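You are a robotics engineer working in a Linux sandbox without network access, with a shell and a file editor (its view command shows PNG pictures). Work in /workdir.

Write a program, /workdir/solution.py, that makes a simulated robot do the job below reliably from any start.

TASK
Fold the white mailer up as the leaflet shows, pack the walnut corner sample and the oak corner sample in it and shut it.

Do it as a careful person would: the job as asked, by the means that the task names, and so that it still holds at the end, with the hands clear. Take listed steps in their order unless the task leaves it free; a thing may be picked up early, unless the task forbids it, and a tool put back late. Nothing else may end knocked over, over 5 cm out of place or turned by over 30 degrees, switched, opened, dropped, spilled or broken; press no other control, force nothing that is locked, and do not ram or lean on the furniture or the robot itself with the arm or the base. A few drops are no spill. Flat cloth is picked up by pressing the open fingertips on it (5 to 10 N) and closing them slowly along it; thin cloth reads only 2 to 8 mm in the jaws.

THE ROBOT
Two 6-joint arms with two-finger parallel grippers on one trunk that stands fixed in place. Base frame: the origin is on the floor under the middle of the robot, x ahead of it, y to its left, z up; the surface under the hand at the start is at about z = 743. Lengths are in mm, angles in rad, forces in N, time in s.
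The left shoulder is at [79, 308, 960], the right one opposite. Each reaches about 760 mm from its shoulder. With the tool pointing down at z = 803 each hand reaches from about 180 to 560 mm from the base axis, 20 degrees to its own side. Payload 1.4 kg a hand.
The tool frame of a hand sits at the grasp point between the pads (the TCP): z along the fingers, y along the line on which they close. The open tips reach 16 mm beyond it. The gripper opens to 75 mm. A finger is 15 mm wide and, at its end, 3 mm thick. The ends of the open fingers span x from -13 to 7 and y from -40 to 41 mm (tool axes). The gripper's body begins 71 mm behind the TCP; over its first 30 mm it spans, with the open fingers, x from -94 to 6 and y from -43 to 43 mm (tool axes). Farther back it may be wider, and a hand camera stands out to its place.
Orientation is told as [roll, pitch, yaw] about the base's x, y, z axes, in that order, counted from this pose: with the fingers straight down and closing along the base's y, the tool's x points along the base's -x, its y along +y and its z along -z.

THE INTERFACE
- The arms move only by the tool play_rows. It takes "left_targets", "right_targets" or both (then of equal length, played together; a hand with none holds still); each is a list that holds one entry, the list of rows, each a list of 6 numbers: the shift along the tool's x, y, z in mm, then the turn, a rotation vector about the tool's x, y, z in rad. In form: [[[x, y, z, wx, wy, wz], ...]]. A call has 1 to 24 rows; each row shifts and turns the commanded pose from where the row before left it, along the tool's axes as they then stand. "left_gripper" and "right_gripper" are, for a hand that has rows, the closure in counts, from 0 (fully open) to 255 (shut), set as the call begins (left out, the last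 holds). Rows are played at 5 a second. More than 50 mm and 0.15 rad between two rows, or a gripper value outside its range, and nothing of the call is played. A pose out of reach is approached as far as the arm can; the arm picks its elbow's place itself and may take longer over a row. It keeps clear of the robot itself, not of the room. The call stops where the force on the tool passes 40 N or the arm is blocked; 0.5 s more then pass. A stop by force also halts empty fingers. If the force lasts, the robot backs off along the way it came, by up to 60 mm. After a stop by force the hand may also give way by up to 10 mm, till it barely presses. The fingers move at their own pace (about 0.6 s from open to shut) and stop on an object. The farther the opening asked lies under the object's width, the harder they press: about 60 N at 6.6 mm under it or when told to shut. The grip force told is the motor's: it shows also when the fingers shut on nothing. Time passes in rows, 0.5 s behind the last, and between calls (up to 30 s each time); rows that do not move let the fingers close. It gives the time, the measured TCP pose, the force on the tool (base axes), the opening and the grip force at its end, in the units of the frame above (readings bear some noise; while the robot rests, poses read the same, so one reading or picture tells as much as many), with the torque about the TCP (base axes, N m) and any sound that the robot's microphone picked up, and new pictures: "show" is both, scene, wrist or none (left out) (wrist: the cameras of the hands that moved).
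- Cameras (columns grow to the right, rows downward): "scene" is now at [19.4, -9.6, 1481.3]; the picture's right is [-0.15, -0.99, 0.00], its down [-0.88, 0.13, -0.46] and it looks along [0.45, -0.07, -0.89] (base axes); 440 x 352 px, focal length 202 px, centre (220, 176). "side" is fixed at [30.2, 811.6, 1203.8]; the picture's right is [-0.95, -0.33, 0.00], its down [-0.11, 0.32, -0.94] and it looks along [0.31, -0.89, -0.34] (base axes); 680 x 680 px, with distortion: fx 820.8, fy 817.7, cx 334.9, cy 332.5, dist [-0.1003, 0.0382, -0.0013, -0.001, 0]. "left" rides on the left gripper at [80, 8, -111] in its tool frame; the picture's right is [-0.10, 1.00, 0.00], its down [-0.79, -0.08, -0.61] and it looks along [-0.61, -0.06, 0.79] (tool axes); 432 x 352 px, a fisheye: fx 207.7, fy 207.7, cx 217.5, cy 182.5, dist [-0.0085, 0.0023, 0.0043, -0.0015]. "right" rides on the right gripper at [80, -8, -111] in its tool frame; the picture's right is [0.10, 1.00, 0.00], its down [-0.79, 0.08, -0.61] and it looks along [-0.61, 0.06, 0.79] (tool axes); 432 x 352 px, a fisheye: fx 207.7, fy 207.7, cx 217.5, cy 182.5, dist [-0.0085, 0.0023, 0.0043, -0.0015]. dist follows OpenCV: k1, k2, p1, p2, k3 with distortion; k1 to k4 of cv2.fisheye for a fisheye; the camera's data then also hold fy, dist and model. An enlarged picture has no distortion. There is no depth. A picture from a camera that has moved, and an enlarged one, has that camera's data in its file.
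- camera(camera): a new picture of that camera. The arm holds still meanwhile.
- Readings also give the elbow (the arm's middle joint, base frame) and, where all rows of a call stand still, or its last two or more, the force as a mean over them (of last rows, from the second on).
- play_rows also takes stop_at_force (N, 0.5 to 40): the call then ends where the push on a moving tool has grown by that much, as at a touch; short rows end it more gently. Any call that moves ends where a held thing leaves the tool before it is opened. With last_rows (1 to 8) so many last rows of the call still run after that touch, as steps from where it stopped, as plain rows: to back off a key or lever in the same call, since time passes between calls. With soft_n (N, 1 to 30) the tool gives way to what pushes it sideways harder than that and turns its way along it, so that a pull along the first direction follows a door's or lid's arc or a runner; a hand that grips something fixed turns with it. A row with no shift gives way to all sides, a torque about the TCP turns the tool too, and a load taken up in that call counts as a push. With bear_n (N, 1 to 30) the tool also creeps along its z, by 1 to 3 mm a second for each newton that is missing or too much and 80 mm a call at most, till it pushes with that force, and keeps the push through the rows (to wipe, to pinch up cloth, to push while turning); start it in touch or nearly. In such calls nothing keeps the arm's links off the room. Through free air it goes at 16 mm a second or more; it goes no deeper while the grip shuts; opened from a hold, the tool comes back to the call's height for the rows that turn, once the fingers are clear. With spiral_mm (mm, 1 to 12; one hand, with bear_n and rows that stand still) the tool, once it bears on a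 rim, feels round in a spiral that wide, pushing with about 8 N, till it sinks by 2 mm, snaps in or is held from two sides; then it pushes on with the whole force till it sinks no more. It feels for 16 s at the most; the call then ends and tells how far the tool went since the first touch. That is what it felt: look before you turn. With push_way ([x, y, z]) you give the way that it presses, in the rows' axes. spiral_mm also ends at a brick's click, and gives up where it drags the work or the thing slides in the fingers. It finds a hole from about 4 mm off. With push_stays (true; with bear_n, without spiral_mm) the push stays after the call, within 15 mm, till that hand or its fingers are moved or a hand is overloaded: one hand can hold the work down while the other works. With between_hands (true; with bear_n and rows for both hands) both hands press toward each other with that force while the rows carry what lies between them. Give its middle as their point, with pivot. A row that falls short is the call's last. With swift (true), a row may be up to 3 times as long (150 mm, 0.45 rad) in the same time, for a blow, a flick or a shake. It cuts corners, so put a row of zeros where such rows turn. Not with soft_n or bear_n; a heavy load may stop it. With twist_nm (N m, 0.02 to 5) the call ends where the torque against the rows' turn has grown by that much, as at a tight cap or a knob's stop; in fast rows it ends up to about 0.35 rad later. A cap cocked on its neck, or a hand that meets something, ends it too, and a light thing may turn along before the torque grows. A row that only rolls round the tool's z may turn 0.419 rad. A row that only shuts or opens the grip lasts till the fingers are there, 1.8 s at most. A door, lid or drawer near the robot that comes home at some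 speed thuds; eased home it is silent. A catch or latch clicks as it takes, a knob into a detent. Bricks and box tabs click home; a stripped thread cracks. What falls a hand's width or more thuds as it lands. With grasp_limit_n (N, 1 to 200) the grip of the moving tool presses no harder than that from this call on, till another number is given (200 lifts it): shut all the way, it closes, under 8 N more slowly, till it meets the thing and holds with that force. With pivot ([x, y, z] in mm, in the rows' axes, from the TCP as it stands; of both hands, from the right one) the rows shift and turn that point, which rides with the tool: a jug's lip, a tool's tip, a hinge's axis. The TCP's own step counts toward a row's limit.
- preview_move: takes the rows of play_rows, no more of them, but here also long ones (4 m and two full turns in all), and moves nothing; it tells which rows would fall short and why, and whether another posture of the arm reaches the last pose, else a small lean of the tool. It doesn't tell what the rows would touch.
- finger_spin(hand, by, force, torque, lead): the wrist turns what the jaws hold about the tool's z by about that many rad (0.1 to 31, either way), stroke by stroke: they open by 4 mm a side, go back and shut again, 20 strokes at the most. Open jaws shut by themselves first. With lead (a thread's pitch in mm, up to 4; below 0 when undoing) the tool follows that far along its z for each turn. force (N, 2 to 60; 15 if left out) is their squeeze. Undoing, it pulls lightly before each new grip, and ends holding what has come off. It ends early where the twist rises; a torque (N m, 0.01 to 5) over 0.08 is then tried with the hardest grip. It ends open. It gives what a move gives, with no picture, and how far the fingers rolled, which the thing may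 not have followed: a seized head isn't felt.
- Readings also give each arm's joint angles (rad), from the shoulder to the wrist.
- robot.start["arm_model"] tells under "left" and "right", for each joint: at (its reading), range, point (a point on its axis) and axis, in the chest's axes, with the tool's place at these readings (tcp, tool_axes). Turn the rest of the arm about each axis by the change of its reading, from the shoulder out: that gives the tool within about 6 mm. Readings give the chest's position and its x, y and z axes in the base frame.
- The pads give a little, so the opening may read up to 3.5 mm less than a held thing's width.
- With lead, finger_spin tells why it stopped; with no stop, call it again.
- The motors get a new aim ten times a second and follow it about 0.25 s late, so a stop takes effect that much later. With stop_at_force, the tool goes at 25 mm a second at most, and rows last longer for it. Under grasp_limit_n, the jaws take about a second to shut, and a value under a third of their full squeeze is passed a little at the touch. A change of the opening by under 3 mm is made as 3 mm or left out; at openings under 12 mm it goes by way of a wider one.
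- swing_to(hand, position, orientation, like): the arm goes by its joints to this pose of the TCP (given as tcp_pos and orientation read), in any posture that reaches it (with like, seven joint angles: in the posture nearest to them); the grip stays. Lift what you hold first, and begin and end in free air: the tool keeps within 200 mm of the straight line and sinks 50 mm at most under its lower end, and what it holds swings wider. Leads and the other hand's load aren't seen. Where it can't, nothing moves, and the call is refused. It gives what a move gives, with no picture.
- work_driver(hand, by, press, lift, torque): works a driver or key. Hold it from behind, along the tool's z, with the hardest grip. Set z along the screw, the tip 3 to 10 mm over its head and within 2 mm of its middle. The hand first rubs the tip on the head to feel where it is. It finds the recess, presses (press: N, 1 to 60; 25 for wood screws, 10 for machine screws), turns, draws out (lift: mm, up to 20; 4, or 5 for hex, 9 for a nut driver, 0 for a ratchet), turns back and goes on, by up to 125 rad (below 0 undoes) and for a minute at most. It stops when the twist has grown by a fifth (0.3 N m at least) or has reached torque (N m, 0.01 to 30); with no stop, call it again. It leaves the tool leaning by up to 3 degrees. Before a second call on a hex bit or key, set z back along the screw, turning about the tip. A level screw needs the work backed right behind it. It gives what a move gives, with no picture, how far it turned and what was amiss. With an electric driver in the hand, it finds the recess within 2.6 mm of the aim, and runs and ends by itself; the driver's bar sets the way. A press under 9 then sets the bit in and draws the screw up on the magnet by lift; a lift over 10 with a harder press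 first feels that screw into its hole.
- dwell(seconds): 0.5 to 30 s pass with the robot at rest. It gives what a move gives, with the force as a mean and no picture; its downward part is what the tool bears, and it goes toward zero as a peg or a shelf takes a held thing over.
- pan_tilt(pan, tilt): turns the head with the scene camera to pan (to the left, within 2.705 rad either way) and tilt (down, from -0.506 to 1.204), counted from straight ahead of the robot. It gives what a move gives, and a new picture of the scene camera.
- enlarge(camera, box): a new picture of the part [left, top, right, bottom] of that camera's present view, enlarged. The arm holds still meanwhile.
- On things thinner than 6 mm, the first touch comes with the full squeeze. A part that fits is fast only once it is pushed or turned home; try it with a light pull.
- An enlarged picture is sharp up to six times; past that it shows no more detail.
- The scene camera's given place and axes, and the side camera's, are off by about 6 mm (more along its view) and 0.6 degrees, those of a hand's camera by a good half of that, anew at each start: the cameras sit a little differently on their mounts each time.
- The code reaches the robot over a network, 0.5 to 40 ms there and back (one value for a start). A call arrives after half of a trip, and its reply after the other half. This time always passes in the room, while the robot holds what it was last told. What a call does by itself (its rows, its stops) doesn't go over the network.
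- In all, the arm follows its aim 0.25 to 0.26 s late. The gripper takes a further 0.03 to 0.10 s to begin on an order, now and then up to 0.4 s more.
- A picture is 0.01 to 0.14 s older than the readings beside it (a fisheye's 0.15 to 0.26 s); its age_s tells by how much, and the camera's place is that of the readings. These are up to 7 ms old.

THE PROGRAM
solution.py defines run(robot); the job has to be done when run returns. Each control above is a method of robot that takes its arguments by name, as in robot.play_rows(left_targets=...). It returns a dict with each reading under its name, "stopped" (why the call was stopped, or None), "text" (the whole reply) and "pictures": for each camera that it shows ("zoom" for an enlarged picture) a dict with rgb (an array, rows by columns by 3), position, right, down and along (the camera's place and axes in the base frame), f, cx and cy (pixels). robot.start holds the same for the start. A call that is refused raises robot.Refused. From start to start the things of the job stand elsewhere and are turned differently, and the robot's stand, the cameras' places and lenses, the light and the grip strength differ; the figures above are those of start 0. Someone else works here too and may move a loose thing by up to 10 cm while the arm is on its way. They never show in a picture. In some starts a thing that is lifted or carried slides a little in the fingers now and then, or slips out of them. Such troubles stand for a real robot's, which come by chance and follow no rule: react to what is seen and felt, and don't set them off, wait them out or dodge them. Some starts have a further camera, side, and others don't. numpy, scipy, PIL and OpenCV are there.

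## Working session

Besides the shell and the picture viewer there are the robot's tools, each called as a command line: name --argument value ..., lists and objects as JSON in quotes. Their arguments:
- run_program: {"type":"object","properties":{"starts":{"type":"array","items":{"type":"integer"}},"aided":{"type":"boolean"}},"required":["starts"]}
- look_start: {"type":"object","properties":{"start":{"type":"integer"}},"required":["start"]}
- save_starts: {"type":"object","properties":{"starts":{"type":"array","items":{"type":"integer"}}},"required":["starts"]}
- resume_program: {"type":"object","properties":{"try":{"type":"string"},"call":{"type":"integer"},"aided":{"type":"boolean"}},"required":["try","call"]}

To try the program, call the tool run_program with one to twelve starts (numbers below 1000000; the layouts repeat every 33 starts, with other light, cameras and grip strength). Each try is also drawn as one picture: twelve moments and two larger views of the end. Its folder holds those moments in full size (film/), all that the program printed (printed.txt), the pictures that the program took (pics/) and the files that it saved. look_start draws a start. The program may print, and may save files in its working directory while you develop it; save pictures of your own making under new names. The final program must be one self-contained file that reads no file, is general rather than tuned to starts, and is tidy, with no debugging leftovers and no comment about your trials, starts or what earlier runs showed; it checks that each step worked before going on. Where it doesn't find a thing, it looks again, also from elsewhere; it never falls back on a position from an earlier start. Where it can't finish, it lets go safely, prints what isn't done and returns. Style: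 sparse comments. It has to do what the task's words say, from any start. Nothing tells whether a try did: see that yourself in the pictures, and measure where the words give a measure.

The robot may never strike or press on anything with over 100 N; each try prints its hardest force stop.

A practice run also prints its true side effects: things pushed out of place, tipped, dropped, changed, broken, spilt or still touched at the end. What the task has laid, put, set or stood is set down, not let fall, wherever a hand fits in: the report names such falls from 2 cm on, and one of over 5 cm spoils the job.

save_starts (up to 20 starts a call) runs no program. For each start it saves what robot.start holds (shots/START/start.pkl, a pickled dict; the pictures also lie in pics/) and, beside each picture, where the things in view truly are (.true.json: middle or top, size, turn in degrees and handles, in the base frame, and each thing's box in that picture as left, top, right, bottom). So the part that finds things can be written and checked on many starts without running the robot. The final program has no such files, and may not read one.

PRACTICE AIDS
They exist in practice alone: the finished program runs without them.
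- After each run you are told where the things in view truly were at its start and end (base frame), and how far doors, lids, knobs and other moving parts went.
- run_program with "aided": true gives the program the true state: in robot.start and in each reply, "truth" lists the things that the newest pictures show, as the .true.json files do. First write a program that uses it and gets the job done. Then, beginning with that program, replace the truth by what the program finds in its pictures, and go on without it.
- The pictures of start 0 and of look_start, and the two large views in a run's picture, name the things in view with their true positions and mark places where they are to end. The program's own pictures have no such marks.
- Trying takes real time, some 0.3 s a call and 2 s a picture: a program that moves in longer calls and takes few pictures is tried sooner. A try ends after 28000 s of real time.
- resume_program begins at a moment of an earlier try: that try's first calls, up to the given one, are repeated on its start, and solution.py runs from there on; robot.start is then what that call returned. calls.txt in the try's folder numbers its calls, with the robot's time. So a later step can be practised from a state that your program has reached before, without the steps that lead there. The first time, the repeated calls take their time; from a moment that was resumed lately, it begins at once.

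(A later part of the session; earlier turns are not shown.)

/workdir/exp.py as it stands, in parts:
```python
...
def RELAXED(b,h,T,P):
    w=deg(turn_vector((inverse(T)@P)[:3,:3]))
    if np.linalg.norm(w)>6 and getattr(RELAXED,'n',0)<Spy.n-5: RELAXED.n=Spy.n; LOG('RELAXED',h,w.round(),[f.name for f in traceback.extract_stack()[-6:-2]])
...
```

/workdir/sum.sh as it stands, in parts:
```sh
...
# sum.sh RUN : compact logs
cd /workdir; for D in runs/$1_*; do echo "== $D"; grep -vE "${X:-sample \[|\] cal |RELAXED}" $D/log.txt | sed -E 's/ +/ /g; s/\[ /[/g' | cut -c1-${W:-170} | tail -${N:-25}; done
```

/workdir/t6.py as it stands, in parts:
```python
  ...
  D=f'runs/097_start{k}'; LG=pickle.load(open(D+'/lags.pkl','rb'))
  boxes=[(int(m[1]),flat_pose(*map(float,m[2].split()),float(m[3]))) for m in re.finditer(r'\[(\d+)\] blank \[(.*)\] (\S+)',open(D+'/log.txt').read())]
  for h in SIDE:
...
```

run_program --starts '[0,1,3,5]' --aided true

```text
start 0: the program ran to its end; ended at 752 s after 520 calls; force stops 1, the hardest at 61 N; side effects: none; picture: runs/101_start0/film.png
truly, at the start (base frame, mm): white mailer middle [316.0, -66.0, 754.0], turned -81.0 degrees; walnut corner sample middle [552.0, 163.0, 762.0], turned -167.0 degrees; white mailer inside top [320.0, -66.0, 755.0], turned -81.0 degrees; oak corner sample middle [503.0, -417.0, 762.0], turned 8.0 degrees; white mailer right outer wall middle [338.0, -205.0, 754.0], turned to 0.0 degrees (shut 90.0, open 0.0); white mailer right wall top middle [343.0, -239.0, 754.0], turned to -0.0 degrees (shut 90.0, open 0.0); white mailer right inner wall middle [348.0, -273.0, 754.0], turned to -0.0 degrees (shut 90.0, open 0.0); white mailer right front ear middle [241.0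, -214.0, 754.0], turned to -0.0 degrees (shut 90.0, open 0.0); white mailer right back ear middle [433.0, -185.0, 754.0], turned to 0.0 degrees (shut 90.0, open 0.0); packing work board middle [445.0, -148.0, 748.0], turned -81.0 degrees; white mailer front wall middle [220.0, -81.0, 754.0], turned to 0.0 degrees (shut 90.0, open 0.0); white mailer back wall middle [413.0, -51.0, 754.0], turned to 0.0 degrees (shut 90.0, open 0.0); shirt mount middle [265.0, 592.0, 751.0], turned -84.0 degrees; white mailer right lid wing middle [529.0, -156.0, 754.0], turned to 0.0 degrees (shut 90.0, open 0.0); white mailer lid middle [509.0, -37.0, 754.0], turned to -0.0 degrees (shut 90.0, open 0.0); white mailer left inner wall middle [285.0, 140.0, 754.0], turned to -0.0 degrees (shut 90.0, open 0.0)
truly, at the end (base frame, mm): white mailer middle [384.0, -41.0, 754.0], turned -91.0 degrees; walnut corner sample middle [527.0, 335.0, 762.0], turned -180.0 degrees; white mailer inside top [388.0, -41.0, 755.0], turned -91.0 degrees; oak corner sample middle [466.0, -477.0, 762.0], turned 2.0 degrees; shirt mount middle [265.0, 592.0, 751.0], turned -84.0 degrees; white mailer left inner wall middle [388.0, 130.0, 833.0], turned to 8.7 degrees (shut 90.0, open 0.0); white mailer left wall top middle [387.0, 111.0, 804.0], turned to -0.5 degrees (shut 90.0, open 0.0); white mailer right inner wall middle [379.0, -249.0, 764.0], turned to 15.2 degrees (shut 90.0, open 0.0); white mailer left front ear middle [342.0, 72.0, 790.0], turned to 76.6 degrees (shut 90.0, open 0.0); white mailer right wall top middle [380.0, -216.0, 755.0], turned to 0.9 degrees (shut 90.0, open 0.0); white mailer left outer wall middle [387.0, 88.0, 778.0], turned to 49.1 degrees (shut 90.0, open 0.0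); white mailer left lid wing middle [457.0, 66.0, 885.0], turned to 58.7 degrees (shut 90.0, open 0.0); white mailer right front ear middle [336.0, -153.0, 790.0], turned to 74.4 degrees (shut 90.0, open 0.0); white mailer right lid wing middle [471.0, -164.0, 881.0], turned to 0.0 degrees (shut 90.0, open 0.0); white mailer right outer wall middle [381.0, -181.0, 754.0], turned to 0.6 degrees (shut 90.0, open 0.0); white mailer left back ear middle [429.0, 69.0, 789.0], turned to 78.5 degrees (shut 90.0, open 0.0)
truly, parts that move: white mailer right outer wall turns from 90 (shut) to 0 (open) degrees: 0 at the start, -0.1 to 1.8 on the way, 0.6 at the end; white mailer right wall top turns from 90 (shut) to 0 (open) degrees: -0 at the start, -0.4 to 6.3 on the way, 0.9 at the end; white mailer right inner wall turns from 90 (shut) to 0 (open) degrees: -0 at the start, -0 to 40.8 on the way, 15.2 at the end; white mailer right front ear turns from 90 (shut) to 0 (open) degrees: -0 at the start, -1.2 to 132.8 on the way, 74.4 at the end; white mailer right back ear turns from 90 (shut) to 0 (open) degrees: 0 at the start, -8.9 to 126 on the way, 74.2 at the end; white mailer front wall turns from 90 (shut) to 0 (open) degrees: 0 at the start, 0 to 134.9 on the way, 77.5 at the end; white mailer back wall turns from 90 (shut) to 0 (open) degrees: 0 at the start, -0.1 to 87.9 on the way, 79.8 at the end; white mailer right lid wing turns from 90 (shut) to 0 (open) degrees: 0 at the start, 0 to 0 on the way, 0 at the end

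start 1: the program ran to its end; ended at 873 s after 583 calls; force stops 1, the hardest at 40 N; side effects: none; picture: runs/101_start1/film.png
truly, at the start (base frame, mm): white mailer middle [389.0, 83.0, 760.0], turned -73.0 degrees; walnut corner sample middle [482.0, 456.0, 768.0], turned 146.0 degrees; white mailer inside top [393.0, 84.0, 761.0], turned -73.0 degrees; oak corner sample middle [506.0, -196.0, 768.0], turned 76.0 degrees; shirt mount middle [212.0, 703.0, 757.0], turned -76.0 degrees; white mailer left inner wall middle [329.0, 283.0, 760.0], turned to -0.0 degrees (shut 90.0, open 0.0); white mailer left wall top middle [339.0, 250.0, 760.0], turned to -0.0 degrees (shut 90.0, open 0.0); white mailer left outer wall middle [349.0, 217.0, 760.0], turned to 0.0 degrees (shut 90.0, open 0.0); white mailer left front ear middle [258.0, 184.0, 760.0], turned to -0.0 degrees (shut 90.0, open 0.0); white mailer left back ear middle [443.0, 239.0, 760.0], turned to 0.0 degrees (shut 90.0, open 0.0); white mailer right inner wall middle [449.0, -118.0, 760.0], turned to -0.0 degrees (shut 90.0, open 0.0); white mailer right front ear middle [335.0, -74.0, 760.0], turned to -0.0 degrees (shut 90.0, open 0.0); white mailer right wall top middle [439.0, -85.0, 760.0], turned to -0.0 degrees (shut 90.0, open 0.0)
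truly, at the end (base frame, mm): white mailer middle [413.0, 103.0, 760.0], turned -86.0 degrees; walnut corner sample middle [482.0, 456.0, 768.0], turned 146.0 degrees; white mailer inside top [417.0, 104.0, 761.0], turned -86.0 degrees; oak corner sample middle [540.0, -322.0, 768.0], turned 61.0 degrees; white mailer left inner wall middle [405.0, 223.0, 831.0], turned to 54.2 degrees (shut 90.0, open 0.0); white mailer left wall top middle [403.0, 250.0, 813.0], turned to 46.1 degrees (shut 90.0, open 0.0); white mailer left front ear middle [365.0, 210.0, 794.0], turned to 81.5 degrees (shut 90.0, open 0.0); white mailer left back ear middle [447.0, 216.0, 794.0], turned to 80.3 degrees (shut 90.0, open 0.0); white mailer left outer wall middle [404.0, 231.0, 785.0], turned to 51.3 degrees (shut 90.0, open 0.0); white mailer left lid wing middle [487.0, 229.0, 889.0], turned to 12.2 degrees (shut 90.0, open 0.0); white mailer right front ear middle [379.0, -13.0, 794.0], turned to 73.2 degrees (shut 90.0, open 0.0); white mailer right back ear middle [463.0, -8.0, 794.0], turned to 71.4 degrees (shut 90.0, open 0.0); white mailer right lid wing middle [508.0, -11.0, 888.0], turned to 0.0 degrees (shut 90.0, open 0.0); white mailer lid middle [500.0, 109.0, 886.0], turned to -1.0 degrees (shut 90.0, open 0.0); white mailer front wall middle [343.0, 99.0, 791.0], turned to 82.7 degrees (shut 90.0, open 0.0); white mailer back wall middle [484.0, 108.0, 791.0], turned to 81.2 degrees (shut 90.0, open 0.0)
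truly, parts that move: white mailer left inner wall turns from 90 (shut) to 0 (open) degrees: -0 at the start, -0 to 117.8 on the way, 54.2 at the end; white mailer left wall top turns from 90 (shut) to 0 (open) degrees: -0 at the start, -0.2 to 81.9 on the way, 46.1 at the end; white mailer left outer wall turns from 90 (shut) to 0 (open) degrees: 0 at the start, -0.1 to 90.5 on the way, 51.3 at the end; white mailer left front ear turns from 90 (shut) to 0 (open) degrees: -0 at the start, -8.1 to 114.5 on the way, 81.5 at the end; white mailer left back ear turns from 90 (shut) to 0 (open) degrees: 0 at the start, -9.8 to 111.6 on the way, 80.3 at the end; white mailer right inner wall turns from 90 (shut) to 0 (open) degrees: -0 at the start, -0.1 to 38.5 on the way, 13.8 at the end; white mailer right front ear turns from 90 (shut) to 0 (open) degrees: -0 at the start, -8.1 to 122.3 on the way, 73.2 at the end; white mailer right wall top turns from 90 (shut) to 0 (open) degrees: -0 at the start, -0 to 6.5 on the way, 0.6 at the end

start 3: the program ran to its end; ended at 718 s after 483 calls; force stops 0; side effects: none; picture: runs/101_start3/film.png
truly, at the start (base frame, mm): white mailer middle [444.0, -123.0, 746.0], turned -95.0 degrees; walnut corner sample middle [709.0, 222.0, 754.0], turned -22.0 degrees; white mailer inside top [448.0, -124.0, 747.0], turned -95.0 degrees; oak corner sample middle [451.0, -505.0, 754.0], turned -139.0 degrees; white mailer right front ear middle [336.0, -249.0, 746.0], turned to -0.0 degrees (shut 90.0, open 0.0); white mailer front wall middle [347.0, -115.0, 746.0], turned to 0.0 degrees (shut 90.0, open 0.0); white mailer right outer wall middle [431.0, -263.0, 746.0], turned to 0.0 degrees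 (shut 90.0, open 0.0); white mailer right wall top middle [428.0, -298.0, 746.0], turned to -0.0 degrees (shut 90.0, open 0.0); white mailer right inner wall middle [425.0, -332.0, 746.0], turned to -0.0 degrees (shut 90.0, open 0.0); white mailer right back ear middle [528.0, -266.0, 746.0], turned to 0.0 degrees (shut 90.0, open 0.0); white mailer back wall middle [542.0, -132.0, 746.0], turned to 0.0 degrees (shut 90.0, open 0.0); packing work board middle [550.0, -233.0, 740.0], turned -95.0 degrees; white mailer left front ear middle [360.0, 20.0, 746.0], turned to -0.0 degrees (shut 90.0, open 0.0); shirt mount middle [562.0, 532.0, 743.0], turned -101.0 degrees; white mailer left outer wall middle [457.0, 16.0, 746.0], turned to 0.0 degrees (shut 90.0, open 0.0); white mailer left wall top middle [460.0, 51.0, 746.0], turned to -0.0 degrees (shut 90.0, open 0.0)
truly, at the end (base frame, mm): white mailer middle [425.0, -11.0, 746.0], turned -87.0 degrees; walnut corner sample middle [312.0, -419.0, 754.0], turned 0.0 degrees; white mailer inside top [429.0, -11.0, 747.0], turned -87.0 degrees; oak corner sample middle [451.0, -505.0, 754.0], turned -139.0 degrees; white mailer left inner wall middle [420.0, 110.0, 817.0], turned to 57.1 degrees (shut 90.0, open 0.0); white mailer left wall top middle [418.0, 137.0, 798.0], turned to 41.8 degrees (shut 90.0, open 0.0); white mailer left back ear middle [462.0, 101.0, 781.0], turned to 79.6 degrees (shut 90.0, open 0.0); white mailer left outer wall middle [419.0, 117.0, 770.0], turned to 50.7 degrees (shut 90.0, open 0.0); white mailer left front ear middle [378.0, 97.0, 780.0], turned to 80.5 degrees (shut 90.0, open 0.0); white mailer left lid wing middle [508.0, 114.0, 874.0], turned to 2.5 degrees (shut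 90.0, open 0.0); white mailer right front ear middle [389.0, -126.0, 780.0], turned to 73.7 degrees (shut 90.0, open 0.0); white mailer right back ear middle [474.0, -122.0, 780.0], turned to 74.0 degrees (shut 90.0, open 0.0); white mailer lid middle [514.0, -6.0, 872.0], turned to -1.3 degrees (shut 90.0, open 0.0); white mailer right lid wing middle [521.0, -127.0, 873.0], turned to 0.0 degrees (shut 90.0, open 0.0); white mailer front wall middle [355.0, -14.0, 777.0], turned to 81.6 degrees (shut 90.0, open 0.0); white mailer back wall middle [497.0, -7.0, 777.0], turned to 80.5 degrees (shut 90.0, open 0.0)
truly, parts that move: white mailer right front ear turns from 90 (shut) to 0 (open) degrees: -0 at the start, -5.4 to 121.8 on the way, 73.7 at the end; white mailer front wall turns from 90 (shut) to 0 (open) degrees: 0 at the start, 0 to 137.4 on the way, 81.6 at the end; white mailer right outer wall turns from 90 (shut) to 0 (open) degrees: 0 at the start, 0 to 1.4 on the way, 0.5 at the end; white mailer right wall top turns from 90 (shut) to 0 (open) degrees: -0 at the start, -0.5 to 0.9 on the way, 0.9 at the end; white mailer right inner wall turns from 90 (shut) to 0 (open) degrees: -0 at the start, -0.1 to 44.4 on the way, 17.4 at the end; white mailer right back ear turns from 90 (shut) to 0 (open) degrees: 0 at the start, -9.3 to 131.6 on the way, 74 at the end; white mailer back wall turns from 90 (shut) to 0 (open) degrees: 0 at the start, 0 to 91.9 on the way, 80.5 at the end; white mailer left front ear turns from 90 (shut) to 0 (open) degrees: -0 at the start, -5.4 to 114.7 on the way, 80.5 at the end

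start 5: the program ran to its end; ended at 737 s after 514 calls; force stops 0; side effects: none; picture: runs/101_start5/film.png
truly, at the start (base frame, mm): white mailer middle [391.0, 1.0, 749.0], turned -77.0 degrees; walnut corner sample middle [500.0, 333.0, 757.0], turned 121.0 degrees; white mailer inside top [395.0, 2.0, 750.0], turned -77.0 degrees; oak corner sample middle [569.0, -392.0, 757.0], turned -119.0 degrees; white mailer left front ear middle [267.0, 110.0, 749.0], turned to -0.0 degrees (shut 90.0, open 0.0); white mailer left outer wall middle [360.0, 137.0, 749.0], turned to 0.0 degrees (shut 90.0, open 0.0); white mailer left wall top middle [352.0, 171.0, 749.0], turned to -0.0 degrees (shut 90.0, open 0.0); white mailer left inner wall middle [344.0, 205.0, 749.0], turned to -0.0 degrees (shut 90.0, open 0.0); white mailer left back ear middle [455.0, 154.0, 749.0], turned to 0.0 degrees (shut 90.0, open 0.0); white mailer front wall middle [296.0, -21.0, 749.0], turned to 0.0 degrees (shut 90.0, open 0.0); white mailer back wall middle [487.0, 23.0, 749.0], turned to 0.0 degrees (shut 90.0, open 0.0); white mailer left lid wing middle [555.0, 162.0, 749.0], turned to 0.0 degrees (shut 90.0, open 0.0); white mailer right front ear middle [327.0, -152.0, 749.0], turned to -0.0 degrees (shut 90.0, open 0.0); white mailer lid middle [581.0, 45.0, 749.0], turned to -0.0 degrees (shut 90.0, open 0.0); white mailer right outer wall middle [423.0, -136.0, 749.0], turned to 0.0 degrees (shut 90.0, open 0.0); packing work board middle [526.0, -71.0, 743.0], turned -77.0 degrees
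truly, at the end (base frame, mm): white mailer middle [405.0, 22.0, 749.0], turned -93.0 degrees; walnut corner sample middle [537.0, 404.0, 757.0], turned 118.0 degrees; white mailer inside top [409.0, 22.0, 750.0], turned -93.0 degrees; oak corner sample middle [569.0, -392.0, 757.0], turned -119.0 degrees; white mailer left inner wall middle [412.0, 139.0, 816.0], turned to 50.7 degrees (shut 90.0, open 0.0); white mailer left wall top middle [413.0, 169.0, 801.0], turned to 56.6 degrees (shut 90.0, open 0.0); white mailer left front ear middle [369.0, 134.0, 783.0], turned to 80.2 degrees (shut 90.0, open 0.0); white mailer left outer wall middle [412.0, 150.0, 773.0], turned to 50.8 degrees (shut 90.0, open 0.0); white mailer left back ear middle [454.0, 130.0, 784.0], turned to 79.2 degrees (shut 90.0, open 0.0); white mailer left lid wing middle [485.0, 120.0, 881.0], turned to 75.5 degrees (shut 90.0, open 0.0); white mailer right front ear middle [356.0, -88.0, 783.0], turned to 74.7 degrees (shut 90.0, open 0.0); white mailer right back ear middle [442.0, -95.0, 784.0], turned to 71.1 degrees (shut 90.0, open 0.0); white mailer lid middle [501.0, 16.0, 873.0], turned to -6.5 degrees (shut 90.0, open 0.0); white mailer right lid wing middle [494.0, -104.0, 875.0], turned to 0.0 degrees (shut 90.0, open 0.0); white mailer front wall middle [334.0, 26.0, 780.0], turned to 81.3 degrees (shut 90.0, open 0.0); white mailer back wall middle [477.0, 18.0, 780.0], turned to 80.0 degrees (shut 90.0, open 0.0)
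truly, parts that move: white mailer left front ear turns from 90 (shut) to 0 (open) degrees: -0 at the start, -3.8 to 113.4 on the way, 80.2 at the end; white mailer left outer wall turns from 90 (shut) to 0 (open) degrees: 0 at the start, -0.1 to 90.4 on the way, 50.8 at the end; white mailer left wall top turns from 90 (shut) to 0 (open) degrees: -0 at the start, -0.1 to 98.1 on the way, 56.6 at the end; white mailer left inner wall turns from 90 (shut) to 0 (open) degrees: -0 at the start, -0.1 to 120 on the way, 50.7 at the end; white mailer left back ear turns from 90 (shut) to 0 (open) degrees: 0 at the start, -7.3 to 114.1 on the way, 79.2 at the end; white mailer front wall turns from 90 (shut) to 0 (open) degrees: 0 at the start, 0 to 136.5 on the way, 81.3 at the end; white mailer back wall turns from 90 (shut) to 0 (open) degrees: 0 at the start, 0 to 89.5 on the way, 80 at the end; white mailer left lid wing turns from 90 (shut) to 0 (open) degrees: 0 at the start, 0 to 75.5 on the way, 75.5 at the end
```

```bash
cd /workdir && cat > dl.py <<'E'
# dl.py RUN FROM [TO] : log with only the angles that changed
import sys,re,glob
for d in sorted(glob.glob(f'/workdir/runs/{sys.argv[1]}*')):
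    print('==',d[14:]); on=False; last={}; pose=None
    for l in open(d+'/log.txt'):
        l=re.sub(r' +',' ',l.rstrip()).replace('[ ','[').replace(' ]',']')
        if re.search(sys.argv[2],l): on=True
        elif on and len(sys.argv)>3 and sys.argv[3] and re.search(sys.argv[3],l): break
        if re.search(r'sample \[|\] cal |RELAXED',l) or (len(sys.argv)>4 and re.search(sys.argv[4],l)): continue
        def f(m):
            k,v=m.group(1),int(m.group(2)); same=k in last and abs(last[k]-v)<2
            if not same: last[k]=v
            return '' if same else m.group(0)
        l=re.sub(r' ?(\w+)=(-?\d+)',f,l)
        m=re.search(r' \((\d+),(-?\d+),(-?\d+)\) t(\d+)',l)
        if m:
            p=list(map(int,m.groups()))
            if pose and max(abs(a-b) for a,b in zip(p,pose))<2: l=l.replace(m.group(0),'')
            else: pose=p
        l=re.sub(r'(-?\d+\.\d*)',lambda m:str(round(float(m.group(1)))),l).replace('-0,','0,').replace('-0)','0)').replace(' moved(0,0,0) t0','')
        if on: print(l[:200])
E
python3 dl.py 101 'loosen the right' 'lock the left' 'STAGE|pry'
```

```text
== 101_start0
[239] tilted 62
[244] look Rinner=15
[256] tilted 57
[261] look Ltop=-0
[272] tilted 56
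[277] look moved(-1,-1,0) t0
[290] tilted 62
[295] look
[302] look
[311] 75 [-87 66 47] to [-84 62 48] op 64 (386,-27,-3) t0 front=61 Rtop=1
[313] front peak [-27 62 29] to [-25 62 28] op 25 front=135 Lfe=-1 Rfe=-1
[322] look moved(6,3,-3) t0 front=73
[333] look
[333] CROWDED left 1593 ['raise_back', 'slip_under_lid', 'reach']
[340] under [193 141 1] to [188 138 1] op 0 Lwing=12
[342] taken [184 96 21] to [184 89 33] op 0 back=9 Lwing=30 lid=3
[344] back peak [84 93 104] to [73 84 105] op 0 back=80 Lwing=14
[355] look moved(0,-1,-1) t1 back=37 Lwing=17
[358] back peak [-17 84 63] to [-19 84 62] op 0 (386,-29,-3) t0 Lbe=-4 Lwing=14 Rbe=-4
[366] look
[376] look back=81
[393] look back=63 Lbe=69 Lfe=71
[405] look Lwing=58
[422] look back=69
== 101_start1
[191] tilted 62
[196] look Rinner=14 Rtop=0
[207] tilted 62
[212] look moved(-1,0,0) t0 Linner=14
[223] tilted 55
[228] look
[239] tilted 34
[244] look front=1
[253] STOPPED stopped in row 1 (left hand): the force on the tool passed its limit a [-1, 0, 3] [0, 0, 1]
[259] look
[272] tilted 58
[277] look
[284] look
[291] 75 [-92 71 43] to [-84 62 48] op 64 (409,103,5) t0 front=52 Ltop=1
[293] front peak [-46 67 26] to [-25 62 28] op 26 front=104
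[302] look moved(10,5,-5) t0 front=60
[312] look
[321] 75 [-50 56 55] to [-84 62 48] op 64 front=48
[323] front peak [-5 67 21] to [-25 62 28] op 25
[332] look
[341] look
[350] 75 [-71 58 46] to [-84 62 48] op 65 front=85
[352] front peak [-27 59 34] to [-25 62 28] op 25 front=138 Lfe=-5 Rfe=-5
[361] look moved(1,1,0) t0 front=76
[371] look
[377] under [184 143 5] to [188 138 1] op 0 Lwing=13 Rfe=-1
[379] taken [182 94 24] to [184 89 33] op 0 (411,104,4) t0 back=9 Lwing=32 lid=3
[381] back peak [80 97 98] to [73 84 105] op 0 back=85 Lwing=16 lid=-2
[392] look moved(1,0,0) t0 back=39
[395] back peak [-15 86 63] to [-19 84 62] op 0 Lbe=-5 Lfe=-1 lid=11 Rbe=-5
[403] look moved(0,1,0) t0
[414] look back=82
[431] look Lbe=70 back=72
[444] look
[461] look back=68 Rbe=71
== 101_start3
[185] tilted 57
[190] look moved(0,2,0) t0
[203] tilted 58
[208] look Ltop=-0
[221] tilted 55
[226] look moved(0,1,0) t0
[237] tilted 62
[242] look moved(1,0,0) t0 Rtop=-0
[249] look
[256] 75 [-86 63 48] to [-84 62 48] op 64 (424,-8,3) t0 front=70 Linner=17 Rinner=17
[258] front peak [-28 62 34] to [-25 62 28] op 26 front=137 Lfe=-3 Rfe=-3
[267] look moved(1,0,0) t0
[277] look
[283] under [192 141 7] to [188 138 1] op 0 front=79 Lwing=13 Rfe=-1
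[285] taken [184 95 22] to [184 89 33] op 0 back=9 Lwing=30 lid=3
[287] back peak [86 93 102] to [73 84 105] op 0 back=80 Lwing=14
[299] look moved(0,-2,0) t1 back=37 Lwing=17
[302] back peak [-15 86 63] to [-19 84 62] op 0 Lbe=-5 Lfe=-1 Lwing=14 lid=11 Rbe=-5
[310] look moved(0,1,0) t0
[320] look back=81
[337] look front=73 back=69 Lfe=72 Lbe=70
[350] look
[367] look Rbe=71
== 101_start5
[189] tilted 62
[194] look Rinner=15
[207] tilted 62
[212] look Linner=15
[222] tilted 52
[227] look moved(0,-1,0) t0
[238] tilted 59
[243] look
[250] look
[257] 75 [-52 51 57] to [-84 62 48] op 65 (394,24,2) t0 front=10 Ltop=1 Rtop=1
[259] front peak [-10 62 22] to [-25 62 28] op 25
[268] look moved(5,3,-3) t0
[276] look
[284] 75 [-89 67 46] to [-84 62 48] op 65 (398,27,0) t0 front=62
[286] front peak [-27 63 33] to [-25 62 28] op 25 front=136 Lfe=-2 Rfe=-2
[295] look moved(4,2,-2) t0 front=75
[304] look
[309] under [188 140 1] to [188 138 1] op 0 Lwing=12
[311] taken [184 94 21] to [184 89 33] op 0 back=10 Lwing=32 lid=3
[313] back peak [82 94 100] to [73 84 105] op 0 back=82 Lwing=15
[327] look moved(0,-1,0) t0
[330] back peak [-16 85 65] to [-19 84 62] op 0 Lbe=-3 lid=11 Rbe=-4
[338] look
[349] look
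[366] look Lfe=72 Lbe=69 back=69
[378] look
[395] look Rbe=71
```

```bash
cd /workdir && python3 dl.py 101 'lock the left'
```

```text
== 101_start0
[422] STAGE lock the left side
[436] look
[438] 0 [4 4 -4] [-19 197 2] lean 62 0 5 4 23 (386,-28,-3) t
[440] 15 [4 9 -3] [-20 160 8] lean 65 0 19 5 23 (386,-29,-3) t
[442] 30 [-1 2 2] [-19 156 20] lean 72 0 27 2 18 (386,-29,-3) t
[444] 45 [1 4 2] [-18 146 28] lean 76 0 41 1 18 (386,-29,-3) t
[446] 60 [3 3 -8] [-17 137 36] lean 77 0 55 1 18 (386,-29,-3) t
[448] 75 [4 4 -8] [-18 126 43] lean 77 0 72 1 18 (386,-29,-3) t
[450] 90 [5 2 -7] [-18 112 49] lean 77 0 88 1 18 (386,-29,-3) t
[451] raised [-18 112 49] to [-15 111 54] op 0 front=70 Lbe=89 Lfe=89 Linner=18 Louter=88 Rbe=74 Rfe=74
[456] look Lbe=69 Lfe=71
[465] on [-3 -115 67] to [0 -117 63] op 74 Louter=40 Rbe=78 Rfe=76
[467] 62 [-3 -115 64] to [0 -112 63] op 62 front=74
[469] 50 [-2 -105 62] to [0 -104 59] op 49 front=78 Louter=38 Rbe=89 Rfe=89
[471] 42 [-2 -97 60] to [0 -99 56] op 42 back=77 front=81 Lfe=73 Louter=35 Rbe=97 Rfe=99
[473] look
[475] 35 [-3 -2 4] [-15 155 26] lean 76 0 35 1 18 (386,-28,-3) t
[477] 44 [1 2 2] [-16 147 33] lean 78 0 44 1 18 (386,-28,-3) t
[479] 53 [4 2 -7] [-18 140 40] lean 78 0 55 1 18 (386,-28,-3) t
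[481] 62 [4 2 -6] [-19 134 44] lean 78 0 63 1 18 (386,-29,-3) t
[483] 72 [4 3 -6] [-19 127 48] lean 78 0 71 1 18 (386,-29,-3) t
[485] 81 [3 4 -6] [-19 121 51] lean 78 0 78 -2 11 (386,-29,-3) t
[487] 90 [2 6 -1] [-19 113 52] lean 78 0 86 -5 7 (386,-29,-3) t
[488] raised [-19 113 52] to [-15 111 54] op 0 Lbe=88 Lfe=89 Linner=7 Louter=86 Ltop=-5 Rbe=99 Rfe=101 Router=1
[490] 36 [-1 -92 58] to [0 -95 54] op 35 back=80 front=84 Rbe=104 Rfe=105
[492] 32 [-1 -91 56] to [0 -92 53] op 32 front=86 Rfe=107
[494] 30 [-1 -84 54] to [0 -86 52] op 32 back=84 front=88 Lwing=75 Rbe=113 Rfe=116
[497] look moved(1,-1,0) t0 Rfe=122 Rbe=119 back=86
[501] [3, 18, 17, 36] 51 0 [-15 110 60] to [-15 106 61] op 51 front=92 Lbe=90 Linner=10 Lwing=92 Louter=90 Ltop=-1 lid=-1 Rfe=124
[503] [15, 30, 17, 34] 51 0 [-15 112 60] to [-15 103 58] op 51 Linner=8 Lwing=99 Ltop=1 Rbe=121
[505] [35, 38, 17, 30] 50 0 [-6 118 45] to [-15 99 52] op 51 Linner=2 Lwing=90 Ltop=4
[507] [60, 40, 16, 26] 46 0 [-5 120 46] to [-15 98 46] op 47
[509] [80, 35, 15, 23] 43 2 [-5 118 46] to [-15 98 41] op 43 Lbe=92 Linner=-2 Ltop=8
[511] [95, 28, 15, 22] 40 4 [-6 117 46] to [-15 99 39] op 40
[512] STOPPED stopped in row 2 (left hand): the force on the tool passed its limit a [0, 1, 1] [1, -1, 0]
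[512] TROUBLE a move was cut short ['lock_left:1788', 'roll_side:1271', 'move:746', '_spy_send:2026', 'send:711']
[520] look moved(-2,-12,2) t0 Rfe=74 Louter=49 Ltop=-0 Lbe=78 Lfe=77 Lwing=59
[520] GAVE UP could not lock the left side
== 101_start1
[461] STAGE lock the left side
[477] look
[479] 0 [4 7 -4] [-18 199 3] lean 61 0 6 4 22
[481] 15 [1 10 -3] [-19 160 9] lean 64 0 18 6 23
[483] 30 [-5 -3 3] [-18 158 15] lean 71 0 23 3 16
[485] 45 [-4 -3 2] [-16 150 22] lean 75 0 31 1 16
[487] 60 [4 8 -6] [-18 138 35] lean 76 0 54 1 16
[489] 75 [3 7 -7] [-19 126 42] lean 76 0 70 1 16
[491] 90 [1 5 -4] [-20 111 46] lean 76 0 89 1 16
[492] raised [-20 111 46] to [-15 111 54] op 0 Lbe=89 Lfe=89 Linner=16 Louter=89 Rfe=73
[497] look Lfe=75 Lbe=70
[508] on [-1 -118 65] to [0 -119 63] op 75 Louter=41 Rbe=73 Rfe=76
[510] 62 [0 -114 63] to [0 -112 63] op 61 back=72 front=79 Rbe=79 Rfe=78
[512] 50 [1 -105 61] to [0 -104 59] op 50 back=75 front=82 Lfe=77 Louter=39 Rbe=91 Rfe=92
[514] 42 [1 -97 58] to [0 -99 56] op 41 back=78 front=85 Louter=34 Rbe=98 Rfe=100
[516] look
[518] 35 [1 -1 4] [-17 152 22] lean 75 0 34 1 16
[520] 44 [-3 -3 2] [-14 149 27] lean 77 0 38 1 16
[522] 53 [3 8 -6] [-19 138 39] lean 78 0 56 1 16
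[524] 62 [2 6 -5] [-19 132 44] lean 77 0 64 1 16
[526] 72 [3 7 -6] [-19 126 47] lean 77 0 72 1 16
[528] 81 [3 7 -5] [-19 119 49] lean 77 0 80 1 16
[530] 90 [3 7 -4] [-19 111 51] lean 77 0 89 1 16
[531] raised [-19 111 51] to [-15 111 54] op 0 Lbe=89 Lfe=90 Louter=89 Rbe=100 Rfe=102
[533] 36 [1 -96 57] to [0 -95 54] op 36 back=80
[535] 32 [1 -90 54] to [0 -92 53] op 31 back=83 front=89 lid=-1 Rbe=106 Rfe=109
[537] 30 [2 -86 53] to [0 -86 52] op 31 front=91 Rbe=111 Rfe=115
[540] look moved(0,-1,0) t0 Rfe=119 back=86 Rbe=114
[544] [3, 18, 17, 36] 51 0 [-21 107 57] to [-15 106 61] op 50 Linner=21 Lwing=14 Ltop=6
[546] [15, 30, 17, 34] 51 1 [-20 103 57] to [-15 103 58] op 50 Linner=32 Ltop=14
[548] [35, 38, 17, 30] 50 2 [-20 99 52] to [-15 99 52] op 50 Linner=34 Ltop=37
[550] [60, 40, 16, 26] 46 2 [-20 98 45] to [-15 98 46] op 46 Ltop=62 Rfe=121
[552] [80, 35, 15, 23] 43 6 [-20 100 41] to [-15 98 41] op 44 Linner=44 Ltop=67
[554] [95, 28, 15, 22] 40 7 [-19 100 39] to [-15 99 39] op 42 Linner=52 Ltop=69
[556] [95, 40, 28, 24] 35 2 [-19 95 35] to [-15 95 34] op 36 Linner=67
[557] STOPPED stopped in row 1 (left hand): the held thing left the tool; the comman [-1, 0, 1] [1, 1, 2]
[559] [92, 58, 50, 14] 35 1 [-17 92 15] to [-15 92 17] op 35 Linner=82 Rbe=112
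[562] squeezed [5 -5 -4] [-16 105 13] lean -3 9 90 62 118
[564] tilted [-12 16 16] [-17 107 11] lean -8 12 90 64 116
[567] open [5 -4 -2] [-16 106 22] lean 1 45 89 60 100 (413,103,4) t0
[576] [0 -1 28] [-8 104 59] lean 7 0 85 74 53
[583] look moved(2,-1,0) t0 Linner=54 Ltop=46 Louter=51 Lfe=82 Lbe=80 Rfe=73 back=81 front=83 Rbe=71
[583] GAVE UP could not lock the left side
== 101_start3
[367] STAGE lock the left side
[382] look
[384] 0 [4 4 -5] [-15 198 4] lean 62 0 5 4 23
[386] 15 [-1 9 4] [-17 161 9] lean 65 0 18 4 23
[388] 30 [0 3 1] [-17 156 18] lean 72 0 25 2 18
[390] 45 [0 4 1] [-17 148 25] lean 77 0 36 1 18
[392] 60 [3 2 -8] [-15 138 38] lean 77 0 56 1 18
[394] 75 [3 2 -8] [-15 126 45] lean 77 0 71 1 18
[396] 90 [2 3 -4] [-15 112 49] lean 77 0 89 1 18
[397] raised [-15 112 49] to [-15 111 54] op 0 Lbe=89 Lfe=89 Louter=89 Rfe=74
[402] look Lfe=72 Lbe=70
[410] on [1 -119 68] to [0 -119 63] op 75 Louter=41
[412] 62 [0 -118 65] to [0 -112 63] op 61 back=73
[414] 50 [0 -109 64] to [0 -104 59] op 50 back=76 front=76 Louter=37 Rbe=84 Rfe=85
[416] 42 [0 -100 62] to [0 -99 56] op 41 back=79 front=78 Rbe=95 Rfe=95
[418] look
[420] 35 [1 0 -4] [-12 151 26] lean 75 0 36 1 18
[422] 44 [1 3 2] [-15 148 29] lean 78 0 42 1 18
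[424] 53 [4 2 -6] [-17 140 39] lean 78 0 54 1 18
[426] 62 [2 3 -6] [-17 134 44] lean 78 0 62 1 18
[428] 72 [4 3 -7] [-17 128 47] lean 78 0 70 1 18
[430] 81 [3 2 -6] [-17 119 50] lean 78 0 80 1 18
[432] 90 [2 4 0] [-17 111 50] lean 78 0 89 1 18
[433] raised [-17 111 50] to [-15 111 54] op 0 Lbe=89 Lfe=89 Louter=89 Rbe=98 Rfe=97
[435] 36 [0 -94 59] to [0 -95 54] op 36 back=82 front=81 lid=-1 Rbe=103 Rfe=101
[437] 32 [1 -90 58] to [0 -92 53] op 32 back=84 front=83 Rbe=108 Rfe=105
[439] 30 [1 -84 54] to [0 -86 52] op 28 back=88 front=86 Rbe=115 Rfe=112
[442] look Rfe=121 Rbe=127
[446] [3, 18, 17, 36] 51 0 [-18 108 55] to [-15 106 61] op 51 back=92 front=91 Linner=24 Ltop=4
[448] [15, 30, 17, 34] 51 0 [-15 103 59] to [-15 103 58] op 51 Linner=33 Lwing=-5 Ltop=9
[450] [35, 38, 17, 30] 50 1 [-15 101 55] to [-15 99 52] op 51 Linner=44 Ltop=16 lid=-3
[452] [60, 40, 16, 26] 46 2 [-14 98 49] to [-15 98 46] op 45 Linner=58 Lwing=-1 Ltop=34 Rbe=130
[454] [80, 35, 15, 23] 43 6 [-14 99 40] to [-15 98 41] op 43 Linner=84 Ltop=36
[456] [95, 28, 15, 22] 40 9 [-14 99 39] to [-15 99 39] op 42
[458] [95, 40, 28, 24] 35 2 [-16 94 34] to [-15 95 34] op 36 Linner=100 Ltop=38
[460] [92, 58, 50, 14] 35 1 [-15 92 16] to [-15 92 17] op 36 Linner=114
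[463] squeezed [6 -7 -2] [-14 105 14] lean -3 9 90 56 124 (424,-10,3) t1
[465] tilted [-10 17 15] [-16 106 13] lean -9 12 90 58 121
[468] open [4 -5 -3] [-17 102 21] lean 0 45 90 47 108
[476] [1 -2 26] [-6 104 58] lean 7 0 88 50 56
[483] look moved(1,-2,0) t0 Rfe=74 front=82 Rbe=74 back=80 Lfe=80 Louter=51 Ltop=42 Linner=57 Lbe=80 Lwing=2
[483] GAVE UP could not lock the left side
== 101_start5
[395] STAGE lock the left side
[413] look
[415] 0 [4 4 -5] [-19 199 0] lean 62 0 5 4 21
[417] 15 [2 9 -4] [-20 161 6] lean 65 0 16 6 24
[419] 30 [-4 -4 2] [-20 156 17] lean 72 0 24 3 17
[421] 45 [-1 3 1] [-19 150 24] lean 76 0 33 1 17
[423] 60 [2 5 -5] [-19 140 33] lean 76 0 50 1 17
[425] 75 [2 4 -8] [-20 127 42] lean 77 0 69 1 17
[427] 90 [4 4 -7] [-20 113 47] lean 77 0 87 1 17
[428] raised [-20 113 47] to [-15 111 54] op 0 front=73 Lbe=88 Lfe=89 Linner=17 Louter=87 Rfe=75
[433] look Lfe=72 Lbe=69
[441] on [-4 -117 67] to [0 -118 63] op 74 Louter=40 Rbe=74
[443] 62 [-6 -116 64] to [0 -112 63] op 62 Rbe=77
[445] 50 [-5 -107 61] to [0 -104 59] op 49 back=76 front=78 Louter=36 Rbe=86 Rfe=87
[447] 42 [-4 -99 59] to [0 -99 56] op 42 back=78 front=81 Louter=33 Rbe=96 Rfe=98
[449] look
[451] 35 [-4 -4 4] [-16 154 25] lean 76 0 33 1 17
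[453] 44 [1 4 0] [-17 149 28] lean 77 0 38 1 17
[455] 53 [3 4 -6] [-20 141 35] lean 78 0 50 1 17
[457] 62 [3 4 -6] [-20 134 41] lean 78 0 60 1 17
[459] 72 [3 4 -6] [-20 128 46] lean 78 0 68 1 17
[461] 81 [4 4 -6] [-20 120 50] lean 78 0 78 1 17
[463] 90 [2 5 -6] [-20 112 51] lean 78 0 88 1 17
[464] raised [-20 112 51] to [-15 111 54] op 0 Lbe=89 Lfe=89 Louter=88 Rbe=99 Rfe=101 Router=1
[466] 36 [-2 -92 56] to [0 -95 54] op 35 back=82 front=85 lid=-1 Rbe=106 Rfe=108
[468] 32 [-3 -90 55] to [0 -92 53] op 32 front=87
[470] 30 [-2 -83 53] to [0 -86 52] op 32 back=85 front=90 Rbe=115 Rfe=117
[473] look moved(1,-1,0) t0 back=87 Rfe=122 Rbe=119
[477] [3, 18, 17, 36] 51 0 [-18 107 58] to [-15 106 61] op 51 front=92 Linner=19 Louter=90 Ltop=4
[479] [15, 30, 17, 34] 51 1 [-18 103 57] to [-15 103 58] op 51 Linner=31 Ltop=13
[481] [35, 38, 17, 30] 50 1 [-18 99 51] to [-15 99 52] op 51 Linner=34 Ltop=36
[483] [60, 40, 16, 26] 46 2 [-18 100 47] to [-15 98 46] op 46 (399,25,0) t0 Linner=36 Ltop=54
[485] [80, 35, 15, 23] 43 4 [-18 100 44] to [-15 98 41] op 44 Ltop=62
[487] [95, 28, 15, 22] 40 4 [-17 101 37] to [-15 99 39] op 41 Linner=38 Louter=88 Ltop=84
[489] [95, 40, 28, 24] 35 1 [-20 96 40] to [-15 95 34] op 35 Linner=30 Lwing=69 Ltop=95 lid=-24
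[491] [92, 58, 50, 14] 35 0 [-17 93 18] to [-15 92 17] op 35 Linner=51 Ltop=98 lid=-8
[494] squeezed [3 -4 1] [-16 106 15] lean -3 9 90 60 120
[496] tilted [-10 16 15] [-17 106 14] lean -9 12 90 66 114 (401,25,-1) t0
[499] open [4 -5 -2] [-28 110 14] lean -1 45 89 69 96
[507] [-2 0 23] [-8 101 56] lean 8 0 87 79 60 (405,22,-3) t0
[514] look moved(6,-4,-3) t0 Lfe=80 Louter=51 Ltop=57 Lbe=79 front=81 back=80 Lwing=76 Rfe=75 lid=-6 Rbe=71
[514] GAVE UP could not lock the left side
```

```bash
cd /workdir; grep -l "click" runs/*/log.txt | tail -20 | tr '\n' ' '; for f in $(grep -l "tilted" runs/0[5-9]*_start22/log.txt | tail -4); do echo $f; grep -E -B1 -A3 "squeezed" $f | sed -E 's/ +/ /g' | cut -c1-210; done
```

```text
runs/077_start22/log.txt runs/080_start22/log.txt runs/081_start22/log.txt runs/069_start22/log.txt
runs/070_start22/log.txt
runs/080_start22/log.txt
[284] squeezed [ 4. -5. -1.] [-15.1 106. 15.3] lean -3 8.7 90.4 68.6 111.4 (393,24,7) t0 
[286] tilted [-8. 15. 15.] [-16.8 107.7 13.4] lean -10 14.1 90.5 79.2 101.1 (393,24,7) t0 
[287] TEXT heard: click, click
[289] open [ 5. -5. -2.] [-17.4 101.7 22.6] lean 1 45.2 89.6 79.7 99.5 (393,24,7) t0 
--
[390] STOPPED stopped in row 2 (right hand): the held thing left the tool; the comma [-0.5, 1.1, 6.0] [-0.4, -0.2, 1.0]
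[393] squeezed [ 5. 4. -3.] [ -15.7 -106. 12.7] lean -3 8.7 90.4 67.6 112.4 (396,26,8) t0 
[395] tilted [ -7. -16. 14.] [ -16.9 -107.7 9.9] lean -10 14.1 90.5 79.1 101.3 (396,26,8) t0 
[396] TEXT heard: click, click
[398] open [ 6. 5. -3.] [ -14.2 -102.8 23.1] lean 0 45.2 89.6 79.9 99.4 (396,26,8) t0 
runs/081_start22/log.txt
[390] STOPPED stopped in row 2 (right hand): the held thing left the tool; the comma [0.0, 1.2, 5.8] [0.3, 0.6, 0.7]
[393] squeezed [ 5. 6. -4.] [ -15.3 -106.1 12.7] lean -3 8.7 90.4 68.0 112.0 (396,26,8) t0 
[394] TEXT heard: click, click
[395] tilted [ -8. -16. 13.] [ -17. -107.6 10.1] lean -10 14.1 90.5 79.5 100.9 (396,26,8) t0 
[398] open [ 5. 5. -2.] [ -14.9 -103.9 23.4] lean 0 45.2 89.6 79.9 99.4 (396,26,8) t0 
```

```bash
cd /workdir; grep -E "\[(3|15|35|60|80|95|92), " runs/080_start22/log.txt | sed -E 's/ +/ /g; s/ \(.*\) t.//; s/ (back|front|[LR][bf]e)=[0-9]+//g' | cut -c1-150
```

```text
[374] [3, 18, 17, 36] 51 0.3 [ -21.6 -109.9 49.8] to [ -15. -106.4 61.1] op 50.9 Rinner=18 Router=90 Rtop=5
[376] [15, 30, 17, 34] 51 0.6 [ -15.2 -102.7 55.8] to [ -15. -102.6 58.4] op 50.9 Rinner=33 Router=90 Rtop=15
[378] [35, 38, 17, 30] 50 2.1 [-15.1 -98. 49.2] to [-15. -99.1 52.5] op 51.3 Rinner=34 Router=90 Rtop=42
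[380] [60, 40, 16, 26] 46 2.2 [-15.1 -97.9 38.1] to [-15. -98. 45.6] op 44.8 Rinner=34 Router=90 Rtop=80
[382] [80, 35, 15, 23] 43 5.8 [-15. -98.6 33.4] to [-15. -98.5 41.2] op 42.9 Rinner=31 Router=90 Rtop=92
[384] [95, 28, 15, 22] 40 8.2 [-14.5 -99.3 33.7] to [-15. -98.9 38.9] op 41.4 Rinner=31 Router=90 Rtop=94
[386] [95, 40, 28, 24] 35 3.2 [-16.9 -94.6 30. ] to [-15. -95.2 33.9] op 36.1 Rinner=44 Router=90 Rtop=94
[388] [92, 58, 50, 14] 35 1.7 [-15.4 -92.6 11.7] to [-15. -92.5 17.2] op 35.7 Rinner=59 Router=90 Rtop=93
```

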